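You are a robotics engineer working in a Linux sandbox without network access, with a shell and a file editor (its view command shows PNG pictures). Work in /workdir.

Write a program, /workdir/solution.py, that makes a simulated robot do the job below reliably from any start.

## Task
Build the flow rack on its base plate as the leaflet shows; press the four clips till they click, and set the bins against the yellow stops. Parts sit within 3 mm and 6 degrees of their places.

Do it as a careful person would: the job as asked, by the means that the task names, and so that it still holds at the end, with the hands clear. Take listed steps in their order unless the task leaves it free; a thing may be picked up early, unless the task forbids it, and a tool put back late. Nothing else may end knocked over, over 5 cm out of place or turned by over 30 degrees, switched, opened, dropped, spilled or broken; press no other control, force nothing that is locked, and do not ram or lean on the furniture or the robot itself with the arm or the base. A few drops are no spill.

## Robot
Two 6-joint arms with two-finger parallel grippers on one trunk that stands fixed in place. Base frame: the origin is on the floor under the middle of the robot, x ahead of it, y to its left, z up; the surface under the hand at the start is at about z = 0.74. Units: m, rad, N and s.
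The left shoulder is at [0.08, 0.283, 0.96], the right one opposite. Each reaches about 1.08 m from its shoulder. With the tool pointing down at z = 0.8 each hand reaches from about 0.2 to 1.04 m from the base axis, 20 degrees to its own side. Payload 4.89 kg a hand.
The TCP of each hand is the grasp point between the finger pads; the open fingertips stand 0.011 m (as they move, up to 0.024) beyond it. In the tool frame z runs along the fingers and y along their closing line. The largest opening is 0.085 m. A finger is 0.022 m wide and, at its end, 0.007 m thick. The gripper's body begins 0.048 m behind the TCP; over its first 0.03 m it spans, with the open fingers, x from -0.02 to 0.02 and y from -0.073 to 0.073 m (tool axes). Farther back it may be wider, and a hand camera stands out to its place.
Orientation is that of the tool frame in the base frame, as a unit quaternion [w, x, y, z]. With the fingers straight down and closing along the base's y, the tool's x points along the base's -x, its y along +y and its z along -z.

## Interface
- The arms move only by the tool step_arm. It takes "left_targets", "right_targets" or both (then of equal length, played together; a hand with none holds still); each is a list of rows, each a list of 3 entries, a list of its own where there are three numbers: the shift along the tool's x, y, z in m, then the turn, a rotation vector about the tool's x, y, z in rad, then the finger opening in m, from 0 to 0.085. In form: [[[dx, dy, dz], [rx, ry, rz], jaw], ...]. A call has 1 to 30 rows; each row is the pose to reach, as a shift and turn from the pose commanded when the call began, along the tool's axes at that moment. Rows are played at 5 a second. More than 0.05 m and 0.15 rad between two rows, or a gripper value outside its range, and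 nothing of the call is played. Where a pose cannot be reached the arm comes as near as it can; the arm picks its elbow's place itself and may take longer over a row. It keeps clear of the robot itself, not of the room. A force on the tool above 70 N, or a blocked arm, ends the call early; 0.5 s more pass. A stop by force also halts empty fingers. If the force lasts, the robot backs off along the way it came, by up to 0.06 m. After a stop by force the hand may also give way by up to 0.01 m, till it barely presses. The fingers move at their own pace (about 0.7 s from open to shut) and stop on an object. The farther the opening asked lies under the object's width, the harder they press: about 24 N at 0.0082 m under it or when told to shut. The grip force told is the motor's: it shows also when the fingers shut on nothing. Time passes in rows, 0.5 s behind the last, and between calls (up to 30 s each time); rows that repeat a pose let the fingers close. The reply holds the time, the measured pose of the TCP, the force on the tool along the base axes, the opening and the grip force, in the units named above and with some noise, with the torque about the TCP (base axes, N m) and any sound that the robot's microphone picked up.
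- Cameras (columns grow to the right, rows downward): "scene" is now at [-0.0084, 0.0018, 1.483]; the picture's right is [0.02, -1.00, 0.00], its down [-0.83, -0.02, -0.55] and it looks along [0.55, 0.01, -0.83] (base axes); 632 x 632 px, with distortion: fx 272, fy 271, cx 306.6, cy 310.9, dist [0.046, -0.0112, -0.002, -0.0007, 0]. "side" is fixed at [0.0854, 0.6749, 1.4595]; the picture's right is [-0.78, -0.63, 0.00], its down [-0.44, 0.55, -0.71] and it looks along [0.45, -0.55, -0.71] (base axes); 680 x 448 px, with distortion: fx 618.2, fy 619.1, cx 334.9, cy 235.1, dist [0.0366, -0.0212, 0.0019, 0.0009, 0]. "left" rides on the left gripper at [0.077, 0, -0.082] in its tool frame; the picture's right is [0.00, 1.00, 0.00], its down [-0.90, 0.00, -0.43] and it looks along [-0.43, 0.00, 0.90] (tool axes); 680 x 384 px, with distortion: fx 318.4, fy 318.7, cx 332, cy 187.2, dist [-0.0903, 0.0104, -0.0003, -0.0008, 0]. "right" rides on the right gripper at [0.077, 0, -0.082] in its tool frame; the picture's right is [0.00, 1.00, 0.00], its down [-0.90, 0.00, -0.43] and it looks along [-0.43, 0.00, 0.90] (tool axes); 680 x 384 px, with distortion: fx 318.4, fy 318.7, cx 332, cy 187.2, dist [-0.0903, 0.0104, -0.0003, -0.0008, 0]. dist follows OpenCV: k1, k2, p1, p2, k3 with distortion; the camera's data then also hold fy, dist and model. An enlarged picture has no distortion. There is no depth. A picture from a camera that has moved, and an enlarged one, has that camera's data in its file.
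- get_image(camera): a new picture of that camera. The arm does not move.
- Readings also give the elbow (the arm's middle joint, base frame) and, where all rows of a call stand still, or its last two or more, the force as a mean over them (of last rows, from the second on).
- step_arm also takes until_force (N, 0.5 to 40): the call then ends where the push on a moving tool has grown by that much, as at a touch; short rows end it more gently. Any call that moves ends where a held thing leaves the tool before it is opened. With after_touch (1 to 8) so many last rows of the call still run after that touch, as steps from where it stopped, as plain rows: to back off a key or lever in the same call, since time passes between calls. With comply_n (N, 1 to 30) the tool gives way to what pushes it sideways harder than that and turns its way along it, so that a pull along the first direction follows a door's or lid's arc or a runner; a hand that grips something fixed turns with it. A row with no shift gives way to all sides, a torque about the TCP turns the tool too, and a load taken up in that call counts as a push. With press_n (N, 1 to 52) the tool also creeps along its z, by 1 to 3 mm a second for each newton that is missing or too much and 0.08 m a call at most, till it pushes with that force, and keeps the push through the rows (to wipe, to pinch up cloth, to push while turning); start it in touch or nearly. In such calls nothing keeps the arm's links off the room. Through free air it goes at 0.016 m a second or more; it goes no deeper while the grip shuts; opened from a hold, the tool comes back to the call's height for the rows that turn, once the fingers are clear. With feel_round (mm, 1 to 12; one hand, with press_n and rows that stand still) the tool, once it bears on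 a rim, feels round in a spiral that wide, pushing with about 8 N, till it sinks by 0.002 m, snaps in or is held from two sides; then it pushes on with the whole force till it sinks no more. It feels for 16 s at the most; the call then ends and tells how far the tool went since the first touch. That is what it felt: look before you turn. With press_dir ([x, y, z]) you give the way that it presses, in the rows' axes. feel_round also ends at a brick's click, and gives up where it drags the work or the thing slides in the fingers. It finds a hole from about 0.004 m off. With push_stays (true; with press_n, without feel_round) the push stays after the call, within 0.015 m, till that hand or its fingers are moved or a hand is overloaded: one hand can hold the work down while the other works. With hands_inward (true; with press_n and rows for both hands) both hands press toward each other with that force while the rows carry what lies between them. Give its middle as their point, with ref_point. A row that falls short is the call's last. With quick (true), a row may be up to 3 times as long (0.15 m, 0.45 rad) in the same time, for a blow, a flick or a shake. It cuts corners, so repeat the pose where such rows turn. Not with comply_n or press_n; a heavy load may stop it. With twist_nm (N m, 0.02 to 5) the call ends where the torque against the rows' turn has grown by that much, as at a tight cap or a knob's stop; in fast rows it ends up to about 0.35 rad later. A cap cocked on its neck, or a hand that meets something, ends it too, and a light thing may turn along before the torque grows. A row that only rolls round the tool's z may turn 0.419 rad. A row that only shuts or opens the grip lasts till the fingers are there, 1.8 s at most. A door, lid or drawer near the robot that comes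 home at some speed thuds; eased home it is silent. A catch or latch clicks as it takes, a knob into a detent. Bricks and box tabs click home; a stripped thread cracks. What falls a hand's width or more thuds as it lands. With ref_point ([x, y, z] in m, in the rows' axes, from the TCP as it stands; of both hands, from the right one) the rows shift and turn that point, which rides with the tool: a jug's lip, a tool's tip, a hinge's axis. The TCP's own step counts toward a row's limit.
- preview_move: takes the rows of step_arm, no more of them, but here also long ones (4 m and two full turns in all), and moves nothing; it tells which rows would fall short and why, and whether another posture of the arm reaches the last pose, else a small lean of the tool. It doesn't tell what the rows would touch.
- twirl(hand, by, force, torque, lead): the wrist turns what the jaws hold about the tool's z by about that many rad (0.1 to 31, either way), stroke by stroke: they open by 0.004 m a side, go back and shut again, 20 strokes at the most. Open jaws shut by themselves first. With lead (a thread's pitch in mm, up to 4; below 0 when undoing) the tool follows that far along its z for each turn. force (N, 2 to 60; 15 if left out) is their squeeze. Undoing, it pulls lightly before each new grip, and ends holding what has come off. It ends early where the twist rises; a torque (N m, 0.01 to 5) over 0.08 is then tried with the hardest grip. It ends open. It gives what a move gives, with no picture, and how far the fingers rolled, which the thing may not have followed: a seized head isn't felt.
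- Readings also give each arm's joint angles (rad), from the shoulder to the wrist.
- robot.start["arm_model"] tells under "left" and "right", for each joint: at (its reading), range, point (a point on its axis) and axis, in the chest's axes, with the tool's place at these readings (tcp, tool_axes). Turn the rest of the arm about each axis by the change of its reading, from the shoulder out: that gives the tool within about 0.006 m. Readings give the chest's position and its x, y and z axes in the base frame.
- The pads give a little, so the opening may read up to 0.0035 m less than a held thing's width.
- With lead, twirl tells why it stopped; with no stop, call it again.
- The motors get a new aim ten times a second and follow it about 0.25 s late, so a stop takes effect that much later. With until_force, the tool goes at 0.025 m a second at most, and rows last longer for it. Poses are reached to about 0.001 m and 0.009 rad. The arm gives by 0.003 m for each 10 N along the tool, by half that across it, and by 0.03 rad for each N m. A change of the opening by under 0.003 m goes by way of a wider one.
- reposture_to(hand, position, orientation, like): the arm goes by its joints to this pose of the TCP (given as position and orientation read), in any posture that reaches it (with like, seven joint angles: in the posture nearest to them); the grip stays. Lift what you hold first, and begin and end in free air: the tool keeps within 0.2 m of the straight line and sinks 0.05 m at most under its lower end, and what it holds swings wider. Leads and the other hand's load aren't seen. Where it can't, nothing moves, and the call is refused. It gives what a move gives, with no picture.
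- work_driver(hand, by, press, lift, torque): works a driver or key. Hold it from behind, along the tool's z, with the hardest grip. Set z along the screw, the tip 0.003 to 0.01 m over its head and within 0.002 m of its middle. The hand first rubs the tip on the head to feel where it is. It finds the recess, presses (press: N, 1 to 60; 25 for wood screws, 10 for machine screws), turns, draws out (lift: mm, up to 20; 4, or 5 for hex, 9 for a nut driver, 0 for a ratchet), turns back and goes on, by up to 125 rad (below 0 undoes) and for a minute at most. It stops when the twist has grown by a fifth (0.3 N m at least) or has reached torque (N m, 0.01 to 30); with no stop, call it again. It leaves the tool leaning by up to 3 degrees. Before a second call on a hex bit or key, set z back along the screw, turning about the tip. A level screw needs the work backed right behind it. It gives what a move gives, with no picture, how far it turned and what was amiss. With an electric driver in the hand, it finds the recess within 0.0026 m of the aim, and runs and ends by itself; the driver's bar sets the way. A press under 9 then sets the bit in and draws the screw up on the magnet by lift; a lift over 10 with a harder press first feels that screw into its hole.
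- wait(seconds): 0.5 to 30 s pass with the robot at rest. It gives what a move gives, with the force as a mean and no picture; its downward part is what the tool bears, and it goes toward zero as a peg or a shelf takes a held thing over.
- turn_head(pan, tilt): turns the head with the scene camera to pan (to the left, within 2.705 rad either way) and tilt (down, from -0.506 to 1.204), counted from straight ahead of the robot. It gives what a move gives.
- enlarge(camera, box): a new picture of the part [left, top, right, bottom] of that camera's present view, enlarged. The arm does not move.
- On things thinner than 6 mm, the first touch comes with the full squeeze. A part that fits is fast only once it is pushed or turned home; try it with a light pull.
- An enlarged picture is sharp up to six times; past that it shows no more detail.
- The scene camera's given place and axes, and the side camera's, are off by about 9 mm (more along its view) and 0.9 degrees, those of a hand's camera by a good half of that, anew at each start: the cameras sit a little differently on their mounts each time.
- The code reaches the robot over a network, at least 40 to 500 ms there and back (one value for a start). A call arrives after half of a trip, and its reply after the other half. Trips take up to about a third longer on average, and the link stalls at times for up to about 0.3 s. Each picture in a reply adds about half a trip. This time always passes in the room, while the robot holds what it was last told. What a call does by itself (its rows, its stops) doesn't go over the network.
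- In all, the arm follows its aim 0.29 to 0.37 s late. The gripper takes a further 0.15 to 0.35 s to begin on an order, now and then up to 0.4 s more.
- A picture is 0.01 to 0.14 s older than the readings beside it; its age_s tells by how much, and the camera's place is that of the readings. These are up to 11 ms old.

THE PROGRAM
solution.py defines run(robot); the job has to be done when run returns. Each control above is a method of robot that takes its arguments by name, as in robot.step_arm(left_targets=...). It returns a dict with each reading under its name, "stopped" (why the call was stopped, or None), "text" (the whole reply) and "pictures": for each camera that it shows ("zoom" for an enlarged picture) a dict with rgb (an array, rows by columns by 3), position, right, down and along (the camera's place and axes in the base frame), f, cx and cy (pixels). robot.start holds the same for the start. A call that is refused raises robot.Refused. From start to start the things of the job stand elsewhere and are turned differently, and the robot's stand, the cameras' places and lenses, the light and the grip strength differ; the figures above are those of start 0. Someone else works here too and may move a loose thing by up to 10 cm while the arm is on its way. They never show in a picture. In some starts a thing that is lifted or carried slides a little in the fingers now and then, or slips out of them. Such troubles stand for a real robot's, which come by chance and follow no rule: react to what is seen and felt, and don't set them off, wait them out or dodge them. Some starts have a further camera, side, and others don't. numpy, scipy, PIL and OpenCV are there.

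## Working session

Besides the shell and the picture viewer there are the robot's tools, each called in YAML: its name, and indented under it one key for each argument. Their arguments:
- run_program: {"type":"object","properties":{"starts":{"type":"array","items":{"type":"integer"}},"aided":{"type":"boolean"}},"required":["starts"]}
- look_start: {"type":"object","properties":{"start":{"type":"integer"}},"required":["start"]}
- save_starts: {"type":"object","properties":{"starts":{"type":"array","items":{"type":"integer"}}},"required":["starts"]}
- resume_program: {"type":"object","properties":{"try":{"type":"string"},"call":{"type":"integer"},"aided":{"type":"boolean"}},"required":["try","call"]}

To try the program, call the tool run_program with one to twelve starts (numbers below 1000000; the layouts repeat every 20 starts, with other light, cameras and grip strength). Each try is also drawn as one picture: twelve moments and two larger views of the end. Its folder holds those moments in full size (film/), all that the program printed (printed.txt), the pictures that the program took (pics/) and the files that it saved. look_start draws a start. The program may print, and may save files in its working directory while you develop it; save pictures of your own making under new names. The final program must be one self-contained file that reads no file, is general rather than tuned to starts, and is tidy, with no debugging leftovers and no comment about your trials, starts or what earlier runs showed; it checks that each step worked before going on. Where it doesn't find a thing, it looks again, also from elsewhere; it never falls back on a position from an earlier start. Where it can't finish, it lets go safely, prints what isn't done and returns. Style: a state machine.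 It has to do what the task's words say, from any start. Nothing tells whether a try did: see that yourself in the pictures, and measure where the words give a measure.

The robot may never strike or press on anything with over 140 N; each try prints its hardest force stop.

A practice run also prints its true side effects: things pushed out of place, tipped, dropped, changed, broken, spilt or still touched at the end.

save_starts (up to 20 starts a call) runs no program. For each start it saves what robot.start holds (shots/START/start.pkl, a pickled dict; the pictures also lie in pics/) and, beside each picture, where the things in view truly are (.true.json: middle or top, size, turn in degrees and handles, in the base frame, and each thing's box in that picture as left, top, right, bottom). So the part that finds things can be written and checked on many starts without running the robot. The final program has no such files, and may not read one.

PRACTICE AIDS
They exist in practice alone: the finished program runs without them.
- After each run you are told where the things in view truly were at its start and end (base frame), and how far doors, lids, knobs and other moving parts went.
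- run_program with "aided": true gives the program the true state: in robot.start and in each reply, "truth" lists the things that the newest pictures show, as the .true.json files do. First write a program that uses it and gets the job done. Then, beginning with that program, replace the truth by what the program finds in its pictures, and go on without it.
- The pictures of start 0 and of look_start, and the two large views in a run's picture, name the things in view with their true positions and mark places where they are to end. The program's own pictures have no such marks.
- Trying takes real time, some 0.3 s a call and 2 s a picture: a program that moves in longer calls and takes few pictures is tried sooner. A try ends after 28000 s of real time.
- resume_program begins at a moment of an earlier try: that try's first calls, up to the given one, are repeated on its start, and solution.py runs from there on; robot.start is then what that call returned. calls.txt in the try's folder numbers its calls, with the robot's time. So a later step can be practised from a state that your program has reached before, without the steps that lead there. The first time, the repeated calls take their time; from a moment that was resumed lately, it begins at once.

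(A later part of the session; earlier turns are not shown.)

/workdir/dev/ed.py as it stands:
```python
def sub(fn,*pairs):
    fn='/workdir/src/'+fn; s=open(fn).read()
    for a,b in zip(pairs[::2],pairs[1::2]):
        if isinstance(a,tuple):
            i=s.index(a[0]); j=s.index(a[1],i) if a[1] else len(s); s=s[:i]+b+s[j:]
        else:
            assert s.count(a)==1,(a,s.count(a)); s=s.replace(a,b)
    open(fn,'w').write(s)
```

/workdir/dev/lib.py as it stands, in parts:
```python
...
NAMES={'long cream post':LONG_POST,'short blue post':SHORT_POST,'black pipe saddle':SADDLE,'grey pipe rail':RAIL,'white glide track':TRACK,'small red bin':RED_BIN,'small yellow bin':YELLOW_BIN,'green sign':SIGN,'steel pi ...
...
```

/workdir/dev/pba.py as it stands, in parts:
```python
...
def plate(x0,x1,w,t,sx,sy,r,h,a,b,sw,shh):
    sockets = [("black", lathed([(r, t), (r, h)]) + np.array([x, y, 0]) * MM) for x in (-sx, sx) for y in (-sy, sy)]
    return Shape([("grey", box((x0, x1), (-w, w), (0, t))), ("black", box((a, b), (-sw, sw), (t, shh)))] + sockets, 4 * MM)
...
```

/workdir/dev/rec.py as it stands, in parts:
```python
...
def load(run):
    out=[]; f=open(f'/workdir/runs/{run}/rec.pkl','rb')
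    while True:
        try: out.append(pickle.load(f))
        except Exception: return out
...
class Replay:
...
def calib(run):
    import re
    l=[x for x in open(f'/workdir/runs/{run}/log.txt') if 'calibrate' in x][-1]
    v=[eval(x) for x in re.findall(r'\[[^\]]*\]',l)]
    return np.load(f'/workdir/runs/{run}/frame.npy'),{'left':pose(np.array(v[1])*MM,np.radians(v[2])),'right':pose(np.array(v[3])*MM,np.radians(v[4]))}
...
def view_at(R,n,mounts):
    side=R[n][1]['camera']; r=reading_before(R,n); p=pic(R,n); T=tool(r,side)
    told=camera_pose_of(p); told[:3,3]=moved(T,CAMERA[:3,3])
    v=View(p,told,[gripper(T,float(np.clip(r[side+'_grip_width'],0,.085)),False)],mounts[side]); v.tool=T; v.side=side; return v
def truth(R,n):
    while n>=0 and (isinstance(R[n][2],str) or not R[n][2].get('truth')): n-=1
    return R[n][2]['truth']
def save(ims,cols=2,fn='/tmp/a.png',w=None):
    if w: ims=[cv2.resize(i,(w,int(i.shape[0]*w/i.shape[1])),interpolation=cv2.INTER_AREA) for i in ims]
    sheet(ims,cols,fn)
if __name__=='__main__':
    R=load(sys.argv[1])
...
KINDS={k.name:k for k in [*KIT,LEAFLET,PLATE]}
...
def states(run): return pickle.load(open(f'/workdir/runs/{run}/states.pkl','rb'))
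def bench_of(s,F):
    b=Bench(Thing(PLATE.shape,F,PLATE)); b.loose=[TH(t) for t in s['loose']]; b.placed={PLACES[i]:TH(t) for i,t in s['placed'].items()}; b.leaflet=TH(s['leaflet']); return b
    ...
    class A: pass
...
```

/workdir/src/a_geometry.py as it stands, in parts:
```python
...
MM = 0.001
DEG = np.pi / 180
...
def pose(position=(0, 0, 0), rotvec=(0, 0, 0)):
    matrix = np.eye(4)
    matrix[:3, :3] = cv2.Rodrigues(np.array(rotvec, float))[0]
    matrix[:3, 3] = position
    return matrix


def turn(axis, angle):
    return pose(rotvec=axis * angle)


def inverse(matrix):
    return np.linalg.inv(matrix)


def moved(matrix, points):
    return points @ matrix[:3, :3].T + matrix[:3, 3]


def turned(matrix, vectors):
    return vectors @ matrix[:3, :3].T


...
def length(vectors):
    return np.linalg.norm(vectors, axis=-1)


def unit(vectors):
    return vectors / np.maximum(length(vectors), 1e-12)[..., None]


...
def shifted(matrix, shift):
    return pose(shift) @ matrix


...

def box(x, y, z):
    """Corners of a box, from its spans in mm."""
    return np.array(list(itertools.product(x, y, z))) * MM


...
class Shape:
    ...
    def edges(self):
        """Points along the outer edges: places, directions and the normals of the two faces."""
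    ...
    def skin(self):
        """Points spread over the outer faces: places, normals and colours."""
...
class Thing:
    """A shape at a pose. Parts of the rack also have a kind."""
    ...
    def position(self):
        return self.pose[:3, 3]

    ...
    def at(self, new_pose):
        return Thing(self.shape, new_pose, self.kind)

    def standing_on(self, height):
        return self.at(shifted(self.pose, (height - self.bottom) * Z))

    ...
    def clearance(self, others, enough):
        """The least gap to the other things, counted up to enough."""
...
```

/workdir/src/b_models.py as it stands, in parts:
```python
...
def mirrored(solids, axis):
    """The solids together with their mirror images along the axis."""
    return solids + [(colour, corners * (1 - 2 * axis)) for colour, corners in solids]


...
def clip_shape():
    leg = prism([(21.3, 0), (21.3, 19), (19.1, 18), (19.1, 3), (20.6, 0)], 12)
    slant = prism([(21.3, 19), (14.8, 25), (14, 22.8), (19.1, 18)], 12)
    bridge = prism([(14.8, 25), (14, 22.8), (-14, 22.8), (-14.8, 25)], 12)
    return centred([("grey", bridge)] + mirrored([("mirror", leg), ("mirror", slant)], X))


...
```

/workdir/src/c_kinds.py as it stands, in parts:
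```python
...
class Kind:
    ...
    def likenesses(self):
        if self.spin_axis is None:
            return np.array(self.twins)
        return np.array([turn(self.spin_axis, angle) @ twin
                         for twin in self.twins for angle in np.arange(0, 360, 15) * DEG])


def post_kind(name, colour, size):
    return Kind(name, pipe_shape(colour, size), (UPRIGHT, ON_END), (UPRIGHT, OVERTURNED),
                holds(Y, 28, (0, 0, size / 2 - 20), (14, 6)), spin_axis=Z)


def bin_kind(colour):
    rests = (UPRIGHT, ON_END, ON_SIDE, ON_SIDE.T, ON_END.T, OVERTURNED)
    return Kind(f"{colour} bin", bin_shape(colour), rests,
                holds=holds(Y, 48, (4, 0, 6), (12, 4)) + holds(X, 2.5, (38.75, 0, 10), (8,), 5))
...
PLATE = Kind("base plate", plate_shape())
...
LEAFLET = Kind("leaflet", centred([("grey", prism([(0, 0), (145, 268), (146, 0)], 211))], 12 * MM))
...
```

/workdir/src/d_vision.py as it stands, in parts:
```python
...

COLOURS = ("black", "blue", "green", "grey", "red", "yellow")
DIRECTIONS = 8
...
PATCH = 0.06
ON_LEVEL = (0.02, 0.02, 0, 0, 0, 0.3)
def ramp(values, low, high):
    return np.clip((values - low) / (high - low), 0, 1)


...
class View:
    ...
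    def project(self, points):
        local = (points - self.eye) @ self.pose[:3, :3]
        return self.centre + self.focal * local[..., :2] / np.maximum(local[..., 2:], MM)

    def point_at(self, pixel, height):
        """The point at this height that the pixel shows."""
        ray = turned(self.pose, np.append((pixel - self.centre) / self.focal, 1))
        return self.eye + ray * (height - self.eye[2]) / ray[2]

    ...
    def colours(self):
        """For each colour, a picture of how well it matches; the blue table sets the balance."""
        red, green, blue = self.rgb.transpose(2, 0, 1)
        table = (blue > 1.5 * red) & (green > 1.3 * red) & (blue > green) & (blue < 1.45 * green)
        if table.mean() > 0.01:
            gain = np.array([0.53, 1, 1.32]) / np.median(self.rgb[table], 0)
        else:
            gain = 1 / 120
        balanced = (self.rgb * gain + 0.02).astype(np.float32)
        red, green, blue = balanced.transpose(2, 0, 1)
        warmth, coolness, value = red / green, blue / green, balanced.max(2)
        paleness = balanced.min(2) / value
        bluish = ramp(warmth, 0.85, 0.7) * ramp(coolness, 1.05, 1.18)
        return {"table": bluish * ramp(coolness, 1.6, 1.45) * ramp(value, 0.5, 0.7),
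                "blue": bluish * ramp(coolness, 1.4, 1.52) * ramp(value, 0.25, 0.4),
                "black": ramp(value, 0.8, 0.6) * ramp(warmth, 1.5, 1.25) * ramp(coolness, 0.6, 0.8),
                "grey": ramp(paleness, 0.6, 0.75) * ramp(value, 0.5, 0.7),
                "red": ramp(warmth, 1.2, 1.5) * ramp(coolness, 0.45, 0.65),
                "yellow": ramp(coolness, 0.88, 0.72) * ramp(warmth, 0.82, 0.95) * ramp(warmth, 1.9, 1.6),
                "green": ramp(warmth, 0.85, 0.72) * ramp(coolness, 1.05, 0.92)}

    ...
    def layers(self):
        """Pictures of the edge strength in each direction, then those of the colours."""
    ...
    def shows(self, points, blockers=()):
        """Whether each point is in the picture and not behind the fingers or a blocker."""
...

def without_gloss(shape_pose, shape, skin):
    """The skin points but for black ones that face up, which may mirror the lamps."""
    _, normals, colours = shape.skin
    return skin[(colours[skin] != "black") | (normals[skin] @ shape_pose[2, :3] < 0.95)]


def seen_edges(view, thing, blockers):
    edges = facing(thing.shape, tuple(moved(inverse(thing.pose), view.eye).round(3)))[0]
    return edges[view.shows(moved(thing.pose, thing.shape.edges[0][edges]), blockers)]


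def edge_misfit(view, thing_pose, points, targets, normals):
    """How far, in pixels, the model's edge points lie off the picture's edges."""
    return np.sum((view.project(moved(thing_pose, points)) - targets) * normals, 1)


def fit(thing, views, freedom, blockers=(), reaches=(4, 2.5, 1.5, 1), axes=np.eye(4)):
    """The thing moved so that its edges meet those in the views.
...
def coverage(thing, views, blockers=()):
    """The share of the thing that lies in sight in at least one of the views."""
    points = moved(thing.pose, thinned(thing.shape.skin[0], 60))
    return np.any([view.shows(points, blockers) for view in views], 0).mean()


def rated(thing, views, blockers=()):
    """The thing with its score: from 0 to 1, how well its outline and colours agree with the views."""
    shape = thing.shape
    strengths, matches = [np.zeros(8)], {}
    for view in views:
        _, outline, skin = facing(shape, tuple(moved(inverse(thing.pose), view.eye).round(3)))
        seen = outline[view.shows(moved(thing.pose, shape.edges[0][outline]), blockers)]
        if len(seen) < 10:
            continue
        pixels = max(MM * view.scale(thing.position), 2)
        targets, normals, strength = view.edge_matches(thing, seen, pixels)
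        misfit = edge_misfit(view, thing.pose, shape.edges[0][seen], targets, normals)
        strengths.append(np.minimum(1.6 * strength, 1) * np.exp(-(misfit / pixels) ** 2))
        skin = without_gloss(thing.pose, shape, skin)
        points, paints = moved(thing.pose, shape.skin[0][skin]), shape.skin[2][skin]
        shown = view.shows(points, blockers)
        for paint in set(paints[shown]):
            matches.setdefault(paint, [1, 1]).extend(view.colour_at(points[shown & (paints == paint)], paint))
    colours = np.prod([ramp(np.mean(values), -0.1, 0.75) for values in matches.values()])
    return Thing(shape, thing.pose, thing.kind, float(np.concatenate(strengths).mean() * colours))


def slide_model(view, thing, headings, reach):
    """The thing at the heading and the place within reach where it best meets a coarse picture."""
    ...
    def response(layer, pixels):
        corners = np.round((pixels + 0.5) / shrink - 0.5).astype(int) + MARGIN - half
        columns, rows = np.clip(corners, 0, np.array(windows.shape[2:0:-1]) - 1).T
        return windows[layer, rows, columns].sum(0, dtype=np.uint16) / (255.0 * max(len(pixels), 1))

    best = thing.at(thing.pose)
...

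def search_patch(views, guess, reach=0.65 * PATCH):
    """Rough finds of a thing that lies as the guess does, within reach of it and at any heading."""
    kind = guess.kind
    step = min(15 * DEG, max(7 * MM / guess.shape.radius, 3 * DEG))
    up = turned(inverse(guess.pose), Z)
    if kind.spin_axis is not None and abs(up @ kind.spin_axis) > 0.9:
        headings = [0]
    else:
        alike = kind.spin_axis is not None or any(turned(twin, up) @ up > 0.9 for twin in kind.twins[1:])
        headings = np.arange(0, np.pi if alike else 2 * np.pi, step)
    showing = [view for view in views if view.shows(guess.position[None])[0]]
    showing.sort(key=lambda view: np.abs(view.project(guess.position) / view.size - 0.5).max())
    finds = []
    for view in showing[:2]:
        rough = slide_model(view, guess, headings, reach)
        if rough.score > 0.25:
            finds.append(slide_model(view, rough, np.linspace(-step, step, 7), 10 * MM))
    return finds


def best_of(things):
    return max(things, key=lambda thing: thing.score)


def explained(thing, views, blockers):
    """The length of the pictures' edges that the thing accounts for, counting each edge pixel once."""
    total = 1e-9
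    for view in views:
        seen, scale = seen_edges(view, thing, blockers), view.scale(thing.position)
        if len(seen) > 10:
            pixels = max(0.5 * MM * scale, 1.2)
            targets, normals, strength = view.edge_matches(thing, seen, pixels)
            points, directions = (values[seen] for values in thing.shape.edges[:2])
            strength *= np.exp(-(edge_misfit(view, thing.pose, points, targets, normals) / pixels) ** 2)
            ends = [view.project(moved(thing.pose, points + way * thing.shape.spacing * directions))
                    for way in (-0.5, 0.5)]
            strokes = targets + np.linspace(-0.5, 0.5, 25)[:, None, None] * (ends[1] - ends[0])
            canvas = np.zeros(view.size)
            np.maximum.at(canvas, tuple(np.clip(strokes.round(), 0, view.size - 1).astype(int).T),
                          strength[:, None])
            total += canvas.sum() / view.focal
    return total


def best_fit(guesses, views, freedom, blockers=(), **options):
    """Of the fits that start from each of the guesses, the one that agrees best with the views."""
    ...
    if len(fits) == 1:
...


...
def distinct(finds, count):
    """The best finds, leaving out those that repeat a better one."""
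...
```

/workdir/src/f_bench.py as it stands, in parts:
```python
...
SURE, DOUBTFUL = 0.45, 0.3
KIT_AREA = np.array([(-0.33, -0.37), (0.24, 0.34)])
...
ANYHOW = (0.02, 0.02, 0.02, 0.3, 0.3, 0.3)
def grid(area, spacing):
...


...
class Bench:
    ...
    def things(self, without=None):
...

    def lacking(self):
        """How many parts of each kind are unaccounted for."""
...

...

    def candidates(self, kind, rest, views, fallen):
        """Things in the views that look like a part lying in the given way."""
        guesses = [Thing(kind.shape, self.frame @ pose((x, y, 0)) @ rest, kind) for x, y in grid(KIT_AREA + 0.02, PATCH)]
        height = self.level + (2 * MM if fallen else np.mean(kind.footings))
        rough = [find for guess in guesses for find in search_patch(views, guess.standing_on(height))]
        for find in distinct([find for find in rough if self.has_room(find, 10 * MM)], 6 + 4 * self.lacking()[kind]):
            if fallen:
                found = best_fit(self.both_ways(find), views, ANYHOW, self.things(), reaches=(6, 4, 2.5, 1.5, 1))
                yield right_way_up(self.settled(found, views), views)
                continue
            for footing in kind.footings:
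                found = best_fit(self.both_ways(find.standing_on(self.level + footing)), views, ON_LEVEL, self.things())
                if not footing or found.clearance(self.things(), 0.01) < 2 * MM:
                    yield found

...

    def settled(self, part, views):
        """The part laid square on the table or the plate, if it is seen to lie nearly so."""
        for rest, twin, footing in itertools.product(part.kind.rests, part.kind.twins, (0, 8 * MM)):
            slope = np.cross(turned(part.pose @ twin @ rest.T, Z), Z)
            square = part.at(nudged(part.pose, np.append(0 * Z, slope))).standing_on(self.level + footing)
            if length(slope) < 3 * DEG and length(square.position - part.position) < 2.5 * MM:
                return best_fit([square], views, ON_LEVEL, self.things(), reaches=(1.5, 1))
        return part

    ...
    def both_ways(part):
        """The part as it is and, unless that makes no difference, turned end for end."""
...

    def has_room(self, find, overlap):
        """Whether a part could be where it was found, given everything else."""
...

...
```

View /tmp/a.png

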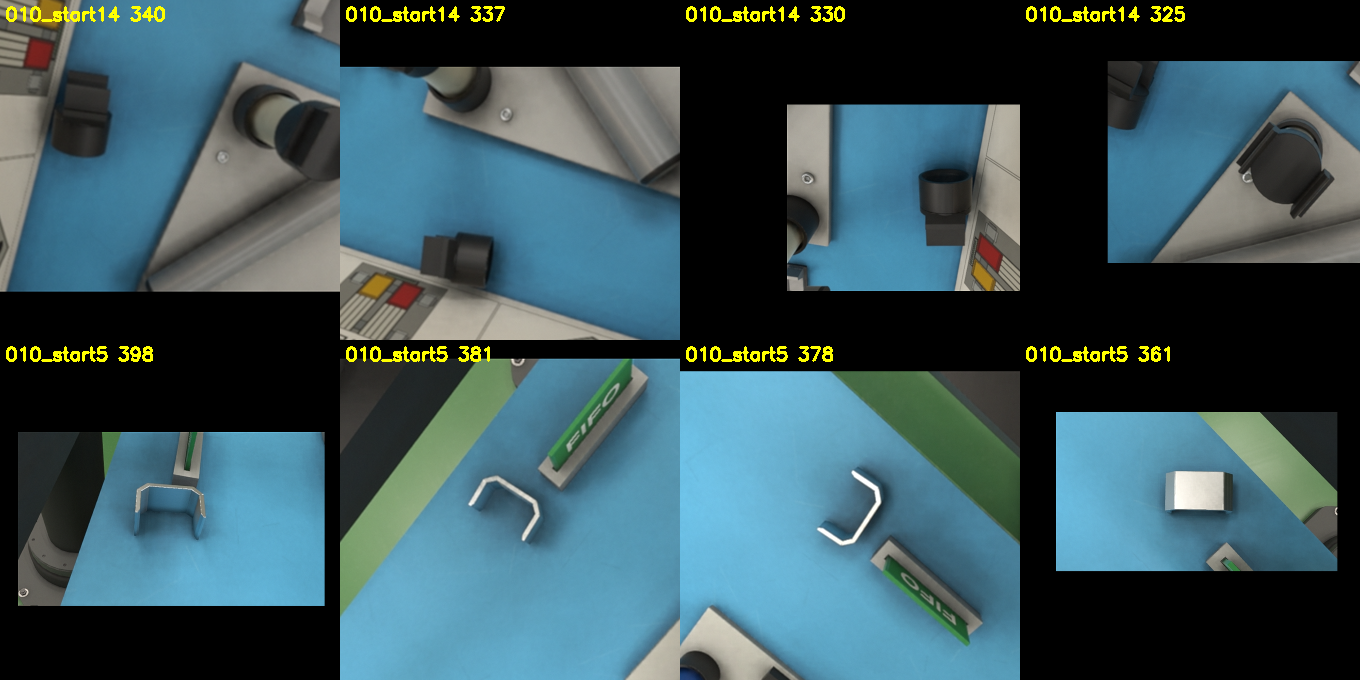

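```bash
cd /workdir; cp -r src /tmp/src_010; cd dev; python3 - <<'E'
from ed import sub
sub('a_geometry.py',
'''def inverse(matrix):''','''def turn_onto(start, end):
    """The shortest turn from one direction to another."""
    return turn(unit(np.cross(start, end)), np.arccos(np.clip(unit(start) @ unit(end), -1, 1)))


def inverse(matrix):''',
'''def box(x, y, z):''','''def directions(count):
    """Directions spread evenly all round."""
    z, angles = np.linspace(-1, 1, count + 2)[1:-1], 2.399963 * np.arange(count)
    return np.column_stack([np.sqrt(1 - z ** 2) * np.cos(angles), np.sqrt(1 - z ** 2) * np.sin(angles), z])


def box(x, y, z):''')
sub('a_geometry.py','def directions(count)','def all_round(count)')
sub('b_models.py','''[("grey", bridge)] + mirrored([("mirror", leg), ("mirror", slant)], X)''','''[("steel", bridge)] + mirrored([("steel", leg), ("steel", slant)], X)''')
sub('c_kinds.py',
'''                         for twin in self.twins for angle in np.arange(0, 360, 15) * DEG])
''','''                         for twin in self.twins for angle in np.arange(0, 360, 15) * DEG])

    @cached_property
    def attitudes(self):
        """The rests and, some 15 degrees apart, all other ways it can be tilted."""
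        attitudes = list(self.rests)
        for up in all_round(600):
            if (np.array(attitudes)[:, 2, :3] @ self.likenesses[:, :3, :3] @ up).max() < np.cos(15 * DEG):
                attitudes.append(turn_onto(up, Z))
        return attitudes
''')
sub('d_vision.py',
'COLOURS = ("black", "blue", "green", "grey", "red", "yellow")','COLOURS = ("black", "blue", "green", "grey", "red", "steel", "yellow")',
'''        return {"table": bluish * ramp(coolness, 1.6, 1.45) * ramp(value, 0.5, 0.7),
                "blue":''','''        grey = ramp(paleness, 0.6, 0.75) * ramp(value, 0.5, 0.7)
        return {"grey": grey, "steel": grey,
                "blue":''',
'''                "grey": ramp(paleness, 0.6, 0.75) * ramp(value, 0.5, 0.7),
''','',
('def without_gloss','def seen_edges'),'''def without_gloss(shape_pose, shape, skin):
    """The skin points that show their colour: level black mirrors the lamps, steep steel the table."""
    _, normals, colours = shape.skin
    level = normals[skin] @ shape_pose[2, :3] > 0.93
    return skin[colours[skin] != np.where(level, "black", "steel")]


''',
'''        return windows[layer, rows, columns].sum(0, dtype=np.uint16) / (255.0 * max(len(pixels), 1))
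''','''        return (windows[layer, rows, columns].sum(0, dtype=np.uint16) / 255 + 0.8) / (len(pixels) + 1)
''',
'''def rated(thing, views, blockers=()):''','''def rated(thing, views, blockers=(), tolerance=MM):''',
'''        pixels = max(MM * view.scale(thing.position), 2)
''','''        pixels = max(tolerance * view.scale(thing.position), 2)
''',
('def search_patch','def explained'),'''def search_patch(views, guess, reach=0.65 * PATCH):
    """Rough finds, each with its view, of a thing tilted like the guess, near it and at any heading."""
    kind = guess.kind
    step = min(15 * DEG, max(7 * MM / guess.shape.radius, 3 * DEG))
    up = turned(inverse(guess.pose), Z)
    alike = np.sum(kind.likenesses[:, :3, :3] @ up @ up > 0.999)
    showing = [view for view in views if view.shows(guess.position[None])[0]]
    showing.sort(key=lambda view: np.abs(view.project(guess.position) / view.size - 0.5).max())
    for view in showing[:2]:
        rough = slide_model(view, guess, np.arange(0, 2 * np.pi / alike, step), reach)
        if rough.score > 0.25:
            yield slide_model(view, rough, np.linspace(-step, step, 7), 10 * MM), view


def strange_edges(view, things, colours):
    """A picture of the edges, beside any of the colours, that the things do not account for."""
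    inside, lines = np.ones((2, *view.rgb.shape[:2]), np.float32)
    for thing in things:
        seen = seen_edges(view, thing, [other for other in things if other is not thing])
        width = round(2.5 * MM * view.focal / length(thing.position - view.eye)) + 2
        cv2.polylines(lines, np.stack(edge_strokes(view, thing, seen), 1).round().astype(np.int32), False, 0, width)
        for _, corners in thing.shape.solids if thing.kind is not PLATE else thing.shape.solids[1:]:
            outline = cv2.convexHull(view.project(moved(thing.pose, corners)).round().astype(np.int32))
            cv2.fillConvexPoly(inside, outline, 0.1 if thing.kind is LEAFLET else 0.4)
    coloured = cv2.dilate(np.max([view.colours[colour] for colour in colours], 0), np.ones((9, 9)))
    return ramp(np.max(view.layers[:DIRECTIONS], 0), 0.1, 0.5) * inside * lines * coloured


def edge_strokes(view, thing, chosen):
    """The pixels where the bits of edge round the chosen edge points begin, and those where they end."""
    points, directions = (values[chosen] for values in thing.shape.edges[:2])
    return [view.project(moved(thing.pose, points + way * thing.shape.spacing * directions)) for way in (-0.5, 0.5)]


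def best_of(things):
    return max(things, key=lambda thing: thing.score)


''',
'''            points, directions = (values[seen] for values in thing.shape.edges[:2])
            strength *= np.exp(-(edge_misfit(view, thing.pose, points, targets, normals) / pixels) ** 2)
            ends = [view.project(moved(thing.pose, points + way * thing.shape.spacing * directions))
                    for way in (-0.5, 0.5)]
''','''            misfit = edge_misfit(view, thing.pose, thing.shape.edges[0][seen], targets, normals)
            strength *= np.exp(-(misfit / pixels) ** 2)
            ends = edge_strokes(view, thing, seen)
''')
sub('f_bench.py',
('    def candidates','    def settled'),'''    def candidates(self, kind, views):
        """Things in the views that look like an upright part of this kind."""
        height = self.level + np.mean(kind.footings)
        guesses = [Thing(kind.shape, self.frame @ pose((x, y, 0)), kind).standing_on(height)
                   for x, y in grid(KIT_AREA + 0.02, PATCH)]
        rough = [find for guess in guesses for find, _ in search_patch(views, guess) if self.has_room(find, 10 * MM)]
        for find, footing in itertools.product(distinct(rough, 6 + 4 * self.lacking()[kind]), kind.footings):
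            found = best_fit(self.both_ways(find.standing_on(self.level + footing)), views, ON_LEVEL, self.things())
            if not footing or found.clearance(self.things(), 0.01) < 2 * MM:
                yield found

    def find(self, views):
        """Looks in the views for upright parts that are unaccounted for."""
        finds = [find for kind in self.lacking() for find in self.candidates(kind, views)]
        for find in sorted(finds, key=lambda thing: -thing.score):
            if (find.score > SURE and self.lacking()[find.kind] and self.has_room(find, 2.5 * MM)
                    and coverage(find, views, self.things()) > 0.5):
                self.loose.append(find)

    def strange_spots(self, kind, views, count):
        """The points round which the views show most edges that could be those of a stray part."""
        points = moved(self.frame, np.array([(x, y, z) for x, y in grid(KIT_AREA, 0.012)
                                             for z in np.arange(0.015, 0.16, 0.02)]))
        colours = {colour for colour, _ in kind.shape.solids[:1]}
        total, seen = np.zeros((2, len(points)))
        for view in views:
            scale = view.focal / length(view.point_at(view.centre, self.level) - view.eye)
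            blur = 0.45 * min(kind.shape.radius, 0.06) * scale
            density = cv2.GaussianBlur(strange_edges(view, self.things(), colours), (0, 0), blur) * scale
            shown = view.shows(points, self.things())
            columns, rows = view.project(points[shown]).astype(int).T
            total[shown] += np.sqrt(density[rows, columns])
            seen += shown
        scores, spots = total / (seen + 0.7), []
        for _ in range(count):
            spots.append(points[scores.argmax()])
            scores[length((points - spots[-1]) * (1, 1, 0.6)) < 0.035] = 0
        return spots

    def lying_at(self, kind, spot, views):
        """The best match in the views for a part near the spot, however it is tilted; or None."""
        others, views = self.things(), [view for view in views if view.shows(spot[None])[0]]
        guesses = [Thing(kind.shape, shifted(attitude, spot), kind) for attitude in kind.attitudes]
        rough = {find: view for guess in guesses
                 for find, view in search_patch(views, guess, 0.015 + 0.5 * kind.shape.radius)}
        finds = []
        for find in distinct(rough, 20):
            find, ray = fit(find, [rough[find]], ANYHOW, others, (4, 2.5)), unit(find.position - rough[find].eye)
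            find = best_of(rated(find.at(shifted(find.pose, depth * ray)), views, others, 4 * MM)
                           for depth in np.arange(-0.04, 0.041, 0.01))
            finds.append(rated(fit(find, views, ANYHOW, others, (5, 4, 2.5)), views, others))
        finds = [find for find in finds if self.has_room(find, 12 * MM)]
        return best_fit(distinct(finds, 6), views, ANYHOW, others, reaches=(2.5, 1.5, 1)) if finds else None

''')
E
cat > tfind.py <<'E'
"""general finder on the views recorded after drops"""
from rec import *
def cases(run):
    R=load(run); S=states(run); F,M=calib(run)
    for k,(nm,a,b) in enumerate(S[:-2]):
        if nm in('carry','seat') and S[k+1][0]=='recover' and S[k+2][0]=='search':
            s0,s1=S[k+2][1:]; kind=KINDS[a['load'][0]]
            V=[view_at(R,n,M) for n in range(s0['n']+1,s1['n']+1) if R[n][0]=='enlarge']
            W=[view_at(R,n,M) for n in range(S[k+3][1]['n']+1,S[k+3][2]['n']+1) if R[n][0]=='enlarge'] if S[k+3][0]=='survey' else []
            B=bench_of(s0,F); n=(S[k+3][2] if W else s1)['n']
            T={tuple(x['centre']) for m in range(s0['n']+1,n+1) if R[m][0]=='enlarge' for x in truth(R,m) if NAMES.get(x['name']) is kind}
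            T=[np.array(c) for c in T if all(length(c-t.position)>.006 for t in B.things() if t.kind is kind)]
            yield s0['n'],kind,B,V,W,T
def crop(v,t,size=230):
    u=v.project(t.position); s=size/2/((t.shape.radius+.02)*v.scale(t.position)); A=np.array([[s,0,size/2-s*u[0]],[0,s,size/2-s*u[1]]])
    im=cv2.warpAffine(np.clip(v.rgb,0,255).astype(np.uint8),A,(size,size),flags=cv2.INTER_CUBIC)
    for p in v.project(moved(t.pose,t.shape.edges[0][seen_edges(v,t,())]))*s+A[:,2]: cv2.circle(im,tuple(int(x) for x in p.round()),0,(255,0,255),-1)
    return im
if __name__=='__main__':
  ims=[]
  for run in sys.argv[2:]:
    for n,kind,B,V,W,T in cases(run):
        for tag,views in (('close',V[:2]),('survey',W)):
            if not views: continue
            t0=time.time(); spots=B.strange_spots(kind,views,4); t1=time.time()
            fs=[B.lying_at(kind,s,views) for s in spots]
            d=lambda p:min([int(length(p-c)*1e3) for c in T],default=-1)
            print(run[-7:],n,kind.name,tag,' '.join(f'{d(s)}>'+(f'{d(f.position)}/{f.score:.2f}' if f else '-') for s,f in zip(spots,fs)),f'{t1-t0:.0f}+{time.time()-t1:.0f}s',flush=True)
            if any(fs):
                f=best_of(filter(None,fs)); im=crop(max(views,key=lambda v:coverage(f,[v],B.things())),f); cv2.putText(im,f'{run[9:]} {n} {tag[0]} {f.score:.2f}',(3,15),0,.5,(255,255,0),1); ims.append(im)
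  pickle.dump(ims,open(sys.argv[1],'wb'))
E
export OMP_NUM_THREADS=1 OPENBLAS_NUM_THREADS=1; (timeout 570 python3 tfind.py /tmp/i1.pkl 010_start6 010_start12 010_start13 > /tmp/f1.txt 2>&1 &); timeout 570 python3 tfind.py /tmp/i2.pkl 010_start15 010_start11 ; cat /tmp/f1.txt
```

```text
start15 83 cream post close 81>0/0.88 93>115/0.50 103>- 91>113/0.29 1+7s
start15 147 blue post close 20>5/0.83 41>5/0.82 129>- 121>- 0+1s
start15 183 saddle close 95>89/0.70 108>89/0.70 64>89/0.70 276>318/0.54 0+12s
start15 300 clip close 24>3/0.60 60>7/0.59 56>61/0.70 93>122/0.51 0+12s
start15 508 sign close 17>0/0.87 74>7/0.67 34>0/0.87 122>117/0.31 0+15s
start11 99 blue post close 24>3/0.39 39>17/0.15 101>107/0.03 28>5/0.29 0+2s
start11 99 blue post survey 451>- 403>- 428>- 403>- 1+1s
start11 261 blue post close 12>1/0.80 30>1/0.80 141>70/0.30 61>1/0.80 0+4s
start11 301 saddle close 174>202/0.25 164>189/0.31 163>- 22>0/0.72 0+9s
start11 343 saddle close 221>169/0.22 177>199/0.36 157>176/0.40 255>231/0.22 0+5s
start11 343 saddle survey 274>288/0.56 264>277/0.33 290>279/0.29 241>239/0.42 1+5s
start11 544 saddle close 13>0/0.78 113>133/0.17 51>0/0.78 74>25/0.27 0+12s
start11 544 saddle survey 241>258/0.42 17>1/0.80 233>257/0.38 243>237/0.20 1+12s
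_start6 67 cream post close 5>1/0.80 61>9/0.26 33>1/0.80 39>1/0.72 1+7s
start12 64 cream post close 270>268/0.28 254>238/0.29 207>226/0.18 253>271/0.57 0+6s
start13 136 saddle close 15>0/0.77 61>0/0.76 115>75/0.38 30>0/0.77 0+12s
start13 175 saddle close 189>- 216>267/0.26 245>256/0.28 271>240/0.29 0+4s
start13 175 saddle survey 262>258/0.48 248>267/0.49 222>233/0.36 223>240/0.31 1+4s
start13 242 saddle close 18>1/0.75 30>1/0.75 93>78/0.17 78>42/0.20 0+13s
start13 337 saddle close 46>2/0.46 47>0/0.68 98>1/0.68 20>0/0.68 0+12s
start13 337 saddle survey 275>295/0.50 252>265/0.47 318>298/0.42 237>263/0.21 1+3s
```

```bash
cd /workdir/dev; cat > /tmp/t.py <<'E'
import sys; sys.path.insert(0,'/workdir/dev')
from tfind import *
ims=[]
for run,ns in (('010_start15',(183,300)),('010_start12',(64,)),('010_start11',(301,343))):
    for n,kind,B,V,W,T in cases(run):
        if n not in ns: continue
        views=W if n==343 else V[:2]
        spots=B.strange_spots(kind,views,4); print(n,[(moved(inverse(B.frame),s)*1e3).round().tolist() for s in spots],[(moved(inverse(B.frame),s)*1e3).round().tolist() for s in T])
        v=max(views,key=lambda v:v.shows(np.array(spots+T)).sum())
        im=np.clip(v.rgb,0,255).astype(np.uint8); e=strange_edges(v,B.things(),[kind.shape.solids[0][0]])
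        im=(im*(1-e[...,None])+e[...,None]*(255,0,255)).astype(np.uint8)
        for s in spots: cv2.circle(im,tuple(int(x) for x in v.project(s)),8,(255,255,0),2)
        for s in T: cv2.circle(im,tuple(int(x) for x in v.project(s)),8,(0,255,0),2)
        ims.append(im)
save(ims,2,w=640)
E
python3 /tmp/t.py
```

```text
183 [[-150.0, 122.0, 15.0], [-150.0, 122.0, 75.0], [-186.0, 122.0, 15.0], [30.0, 98.0, 55.0]] [[-238.0, 159.0, 22.0]]
300 [[-42.0, 2.0, 15.0], [-42.0, 14.0, 75.0], [-54.0, -58.0, 15.0], [-42.0, 50.0, 95.0]] [[-65.0, -3.0, 21.0]]
64 [[42.0, -46.0, 75.0], [30.0, -22.0, 115.0], [30.0, 50.0, 155.0], [-6.0, -34.0, 15.0]] [[-7.0, 218.0, 39.0]]
301 [[-42.0, -10.0, 35.0], [42.0, -10.0, 35.0], [6.0, -10.0, 35.0], [18.0, 134.0, 35.0]] [[20.0, 153.0, 23.0]]
343 [[66.0, -346.0, 75.0], [66.0, -310.0, 135.0], [66.0, -370.0, 15.0], [6.0, -346.0, 55.0]] [[-93.0, -127.0, 30.0]]
```

View /tmp/a.png

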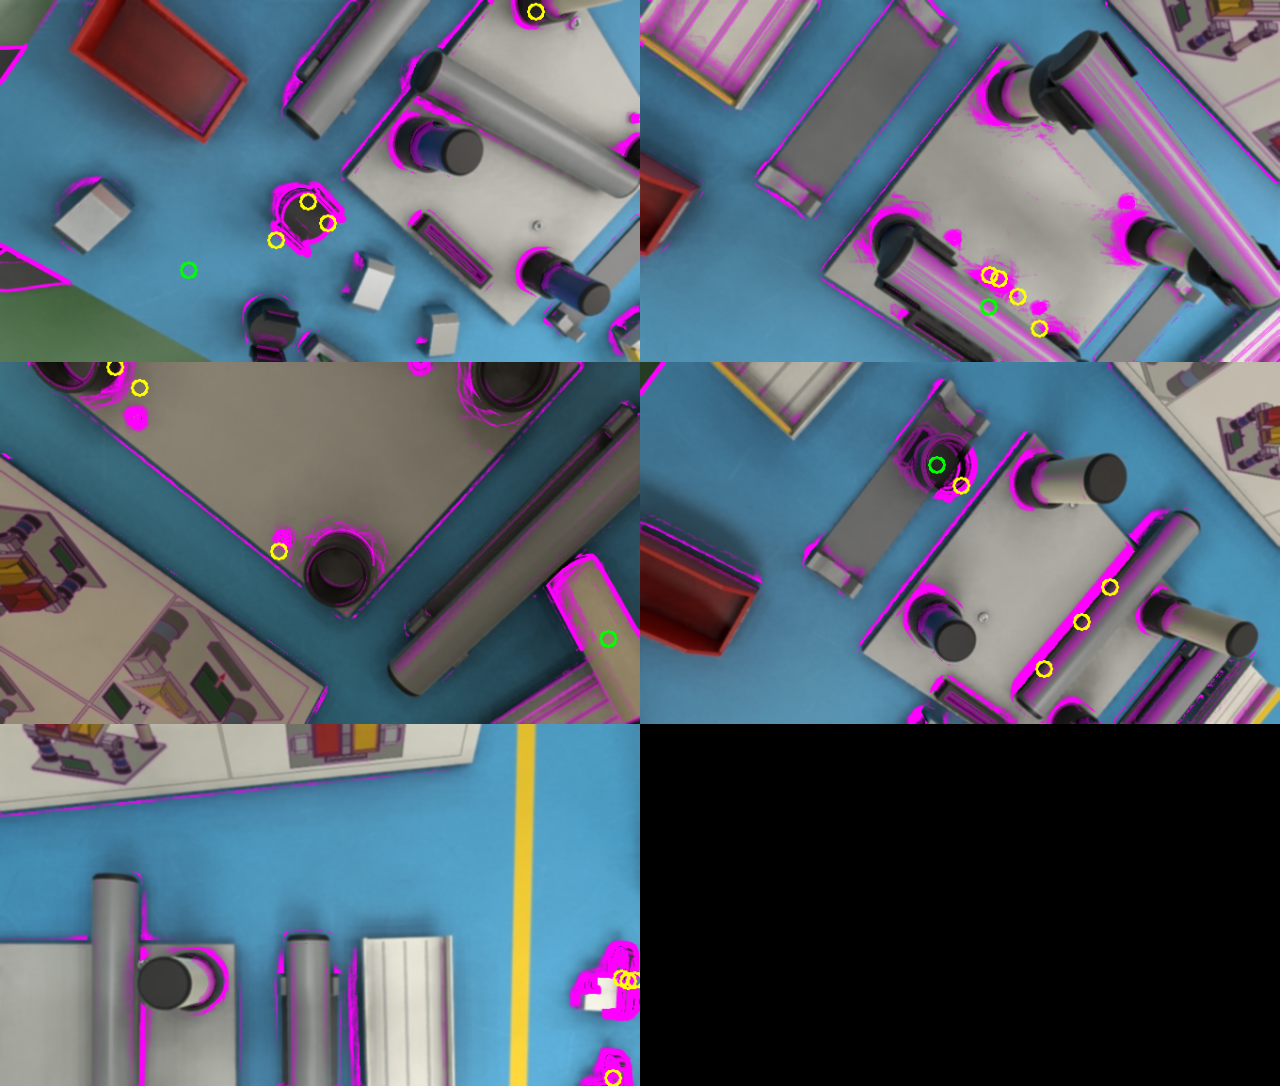

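```bash
cd /workdir/dev; python3 - <<'E'
from ed import sub
sub('d_vision.py',
('def strange_edges','def edge_strokes'),'''def strangeness(view, things, kind):
    """A picture of how much the things leave unexplained that could be a part of this kind."""
    outside, undrawn = np.ones((2, *view.rgb.shape[:2]), np.float32)
    for thing in things:
        strokes = np.stack(edge_strokes(view, thing, seen_edges(view, thing, set(things) - {thing})), 1)
        width = round(2.5 * MM * view.focal / length(thing.position - view.eye)) + 2
        cv2.polylines(undrawn, strokes.round().astype(np.int32), False, 0, width)
        for _, corners in thing.shape.solids[thing.kind in (PLATE, None):]:
            outline = cv2.convexHull(view.project(moved(thing.pose, corners)).round().astype(np.int32))
            cv2.fillConvexPoly(outside, outline, 0.1 if thing.kind is LEAFLET else 0.4)
    slope = length(np.concatenate(view.slopes, 2))
    sharp = ramp(slope - 1.3 * cv2.GaussianBlur(slope, (0, 0), 3), 0.5, 3)
    colour = kind.shape.solids[0][0]
    scale = view.focal / length(things[0].position - view.eye)
    edges, area = (cv2.GaussianBlur(image * outside, (0, 0), 0.4 * min(kind.shape.radius, 0.05) * scale)
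                   for image in (sharp * undrawn, np.maximum(view.colours[colour], 0.6 * (colour == "steel"))))
    return np.sqrt(edges * area * scale)


''')
sub('f_bench.py',
('    def strange_spots','    def lying_at'),'''    def strange_spots(self, kind, views, count):
        """The points, near the table or on the rack, where the views hint most at a stray part."""
        points = moved(self.frame, np.array([(x, y, z) for x, y in grid(KIT_AREA, 0.012)
                                             for z in np.arange(0.015, 0.16, 0.02)
                                             if z < 0.06 or max(abs(x), abs(y)) < 0.13]))
        total, seen = np.zeros((2, len(points)))
        for view in views:
            shown = view.shows(points, self.things())
            columns, rows = view.project(points[shown]).astype(int).T
            total[shown] += strangeness(view, self.things(), kind)[rows, columns]
            seen += shown
        scores = total / (seen + 0.7) * ramp(length(points - self.plate.position), 0.5, 0.2)
        for _ in range(count):
            spot = points[scores.argmax()]
            scores[length((points - spot) * (1, 1, 0.7)) < 0.04] = 0
            yield spot

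''')
E
sed -i 's/spots=B.strange_spots(kind,views,4)/spots=list(B.strange_spots(kind,views,4))/' tfind.py
export OMP_NUM_THREADS=1 OPENBLAS_NUM_THREADS=1; (timeout 570 python3 tfind.py /tmp/i1.pkl 010_start6 010_start12 010_start13 010_start5 > /tmp/f1.txt 2>&1 &); timeout 570 python3 tfind.py /tmp/i2.pkl 010_start15 010_start11 010_start14 009_start2 009_start7; sleep 45; cat /tmp/f1.txt; python3 -c "
from rec import *
save(pickle.load(open('/tmp/i1.pkl','rb'))+pickle.load(open('/tmp/i2.pkl','rb')),7)"
```

```text
start15 83 cream post close 37>1/0.81 54>1/0.87 106>165/0.15 35>1/0.87 0+7s
start15 147 blue post close 20>5/0.83 41>5/0.85 83>92/0.42 151>94/0.46 0+3s
start15 183 saddle close 95>89/0.70 66>76/0.36 189>223/0.14 217>227/0.19 0+10s
start15 300 clip close 26>3/0.58 77>49/0.47 49>68/0.45 57>85/0.30 0+11s
start15 508 sign close 15>0/0.87 60>0/0.87 65>0/0.87 107>122/0.19 0+13s
start11 99 blue post close 24>3/0.39 39>17/0.15 101>107/0.03 65>22/0.11 0+2s
start11 99 blue post survey 407>- 369>381/0.10 451>- 444>470/0.16 1+1s
start11 261 blue post close 12>1/0.80 46>1/0.80 54>1/0.80 172>157/0.04 0+4s
start11 301 saddle close 9>0/0.72 97>75/0.23 44>0/0.66 185>193/0.37 0+15s
start11 343 saddle close 13>0/0.72 106>87/0.29 149>156/0.21 31>0/0.72 0+14s
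start11 343 saddle survey 21>2/0.69 47>1/0.62 105>121/0.45 23>1/0.69 1+9s
start11 544 saddle close 16>0/0.78 51>0/0.78 132>171/0.24 102>65/0.17 0+14s
start11 544 saddle survey 17>1/0.80 70>9/0.42 25>0/0.83 25>1/0.69 1+18s
start14 137 saddle close 17>4/0.63 59>4/0.57 131>111/0.36 185>144/0.18 0+8s
start14 192 saddle close 9>1/0.66 145>164/0.14 315>- 178>186/0.25 0+12s
start14 393 saddle close 11>2/0.57 179>196/0.33 209>195/0.27 48>2/0.57 0+12s
_start2 330 track close 26>1/0.82 17>1/0.82 59>0/0.82 63>4/0.37 0+53s
_start7 345 yellow bin close 27>1/0.79 40>45/0.54 48>1/0.79 42>20/0.50 0+33s
_start6 67 cream post close 95>88/0.16 33>1/0.80 122>94/0.32 111>107/0.18 0+7s
start12 64 cream post close 161>226/0.58 31>5/0.80 169>133/0.18 175>166/0.16 0+6s
start13 136 saddle close 9>0/0.77 49>0/0.77 34>0/0.77 111>97/0.23 0+13s
start13 175 saddle close 28>2/0.72 89>59/0.15 110>124/0.33 241>257/0.57 0+11s
start13 175 saddle survey 31>2/0.62 89>6/0.53 125>127/0.24 171>154/0.36 1+13s
start13 242 saddle close 15>1/0.75 73>30/0.24 27>1/0.75 124>107/0.13 0+13s
start13 337 saddle close 25>0/0.68 47>0/0.68 30>0/0.68 95>25/0.35 0+12s
start13 337 saddle survey 45>2/0.71 42>14/0.57 115>111/0.22 149>130/0.28 1+12s
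_start5 146 saddle close 17>1/0.73 140>171/0.23 154>161/0.37 126>150/0.52 0+6s
_start5 323 clip close -1>-1/0.73 -1>-1/0.31 -1>-1/0.73 -1>-1/0.58 0+9s
_start5 369 clip close -1>-1/0.61 -1>-1/0.61 -1>-1/0.31 -1>-1/0.51 0+11s
_start5 605 track close 15>1/0.80 35>1/0.79 54>1/0.80 71>1/0.80 0+57s
_start5 659 red bin close 37>3/0.73 142>81/0.37 79>38/0.54 52>27/0.69 0+32s
_start5 659 red bin survey 36>3/0.88 67>27/0.56 102>87/0.61 119>57/0.66 1+23s
```

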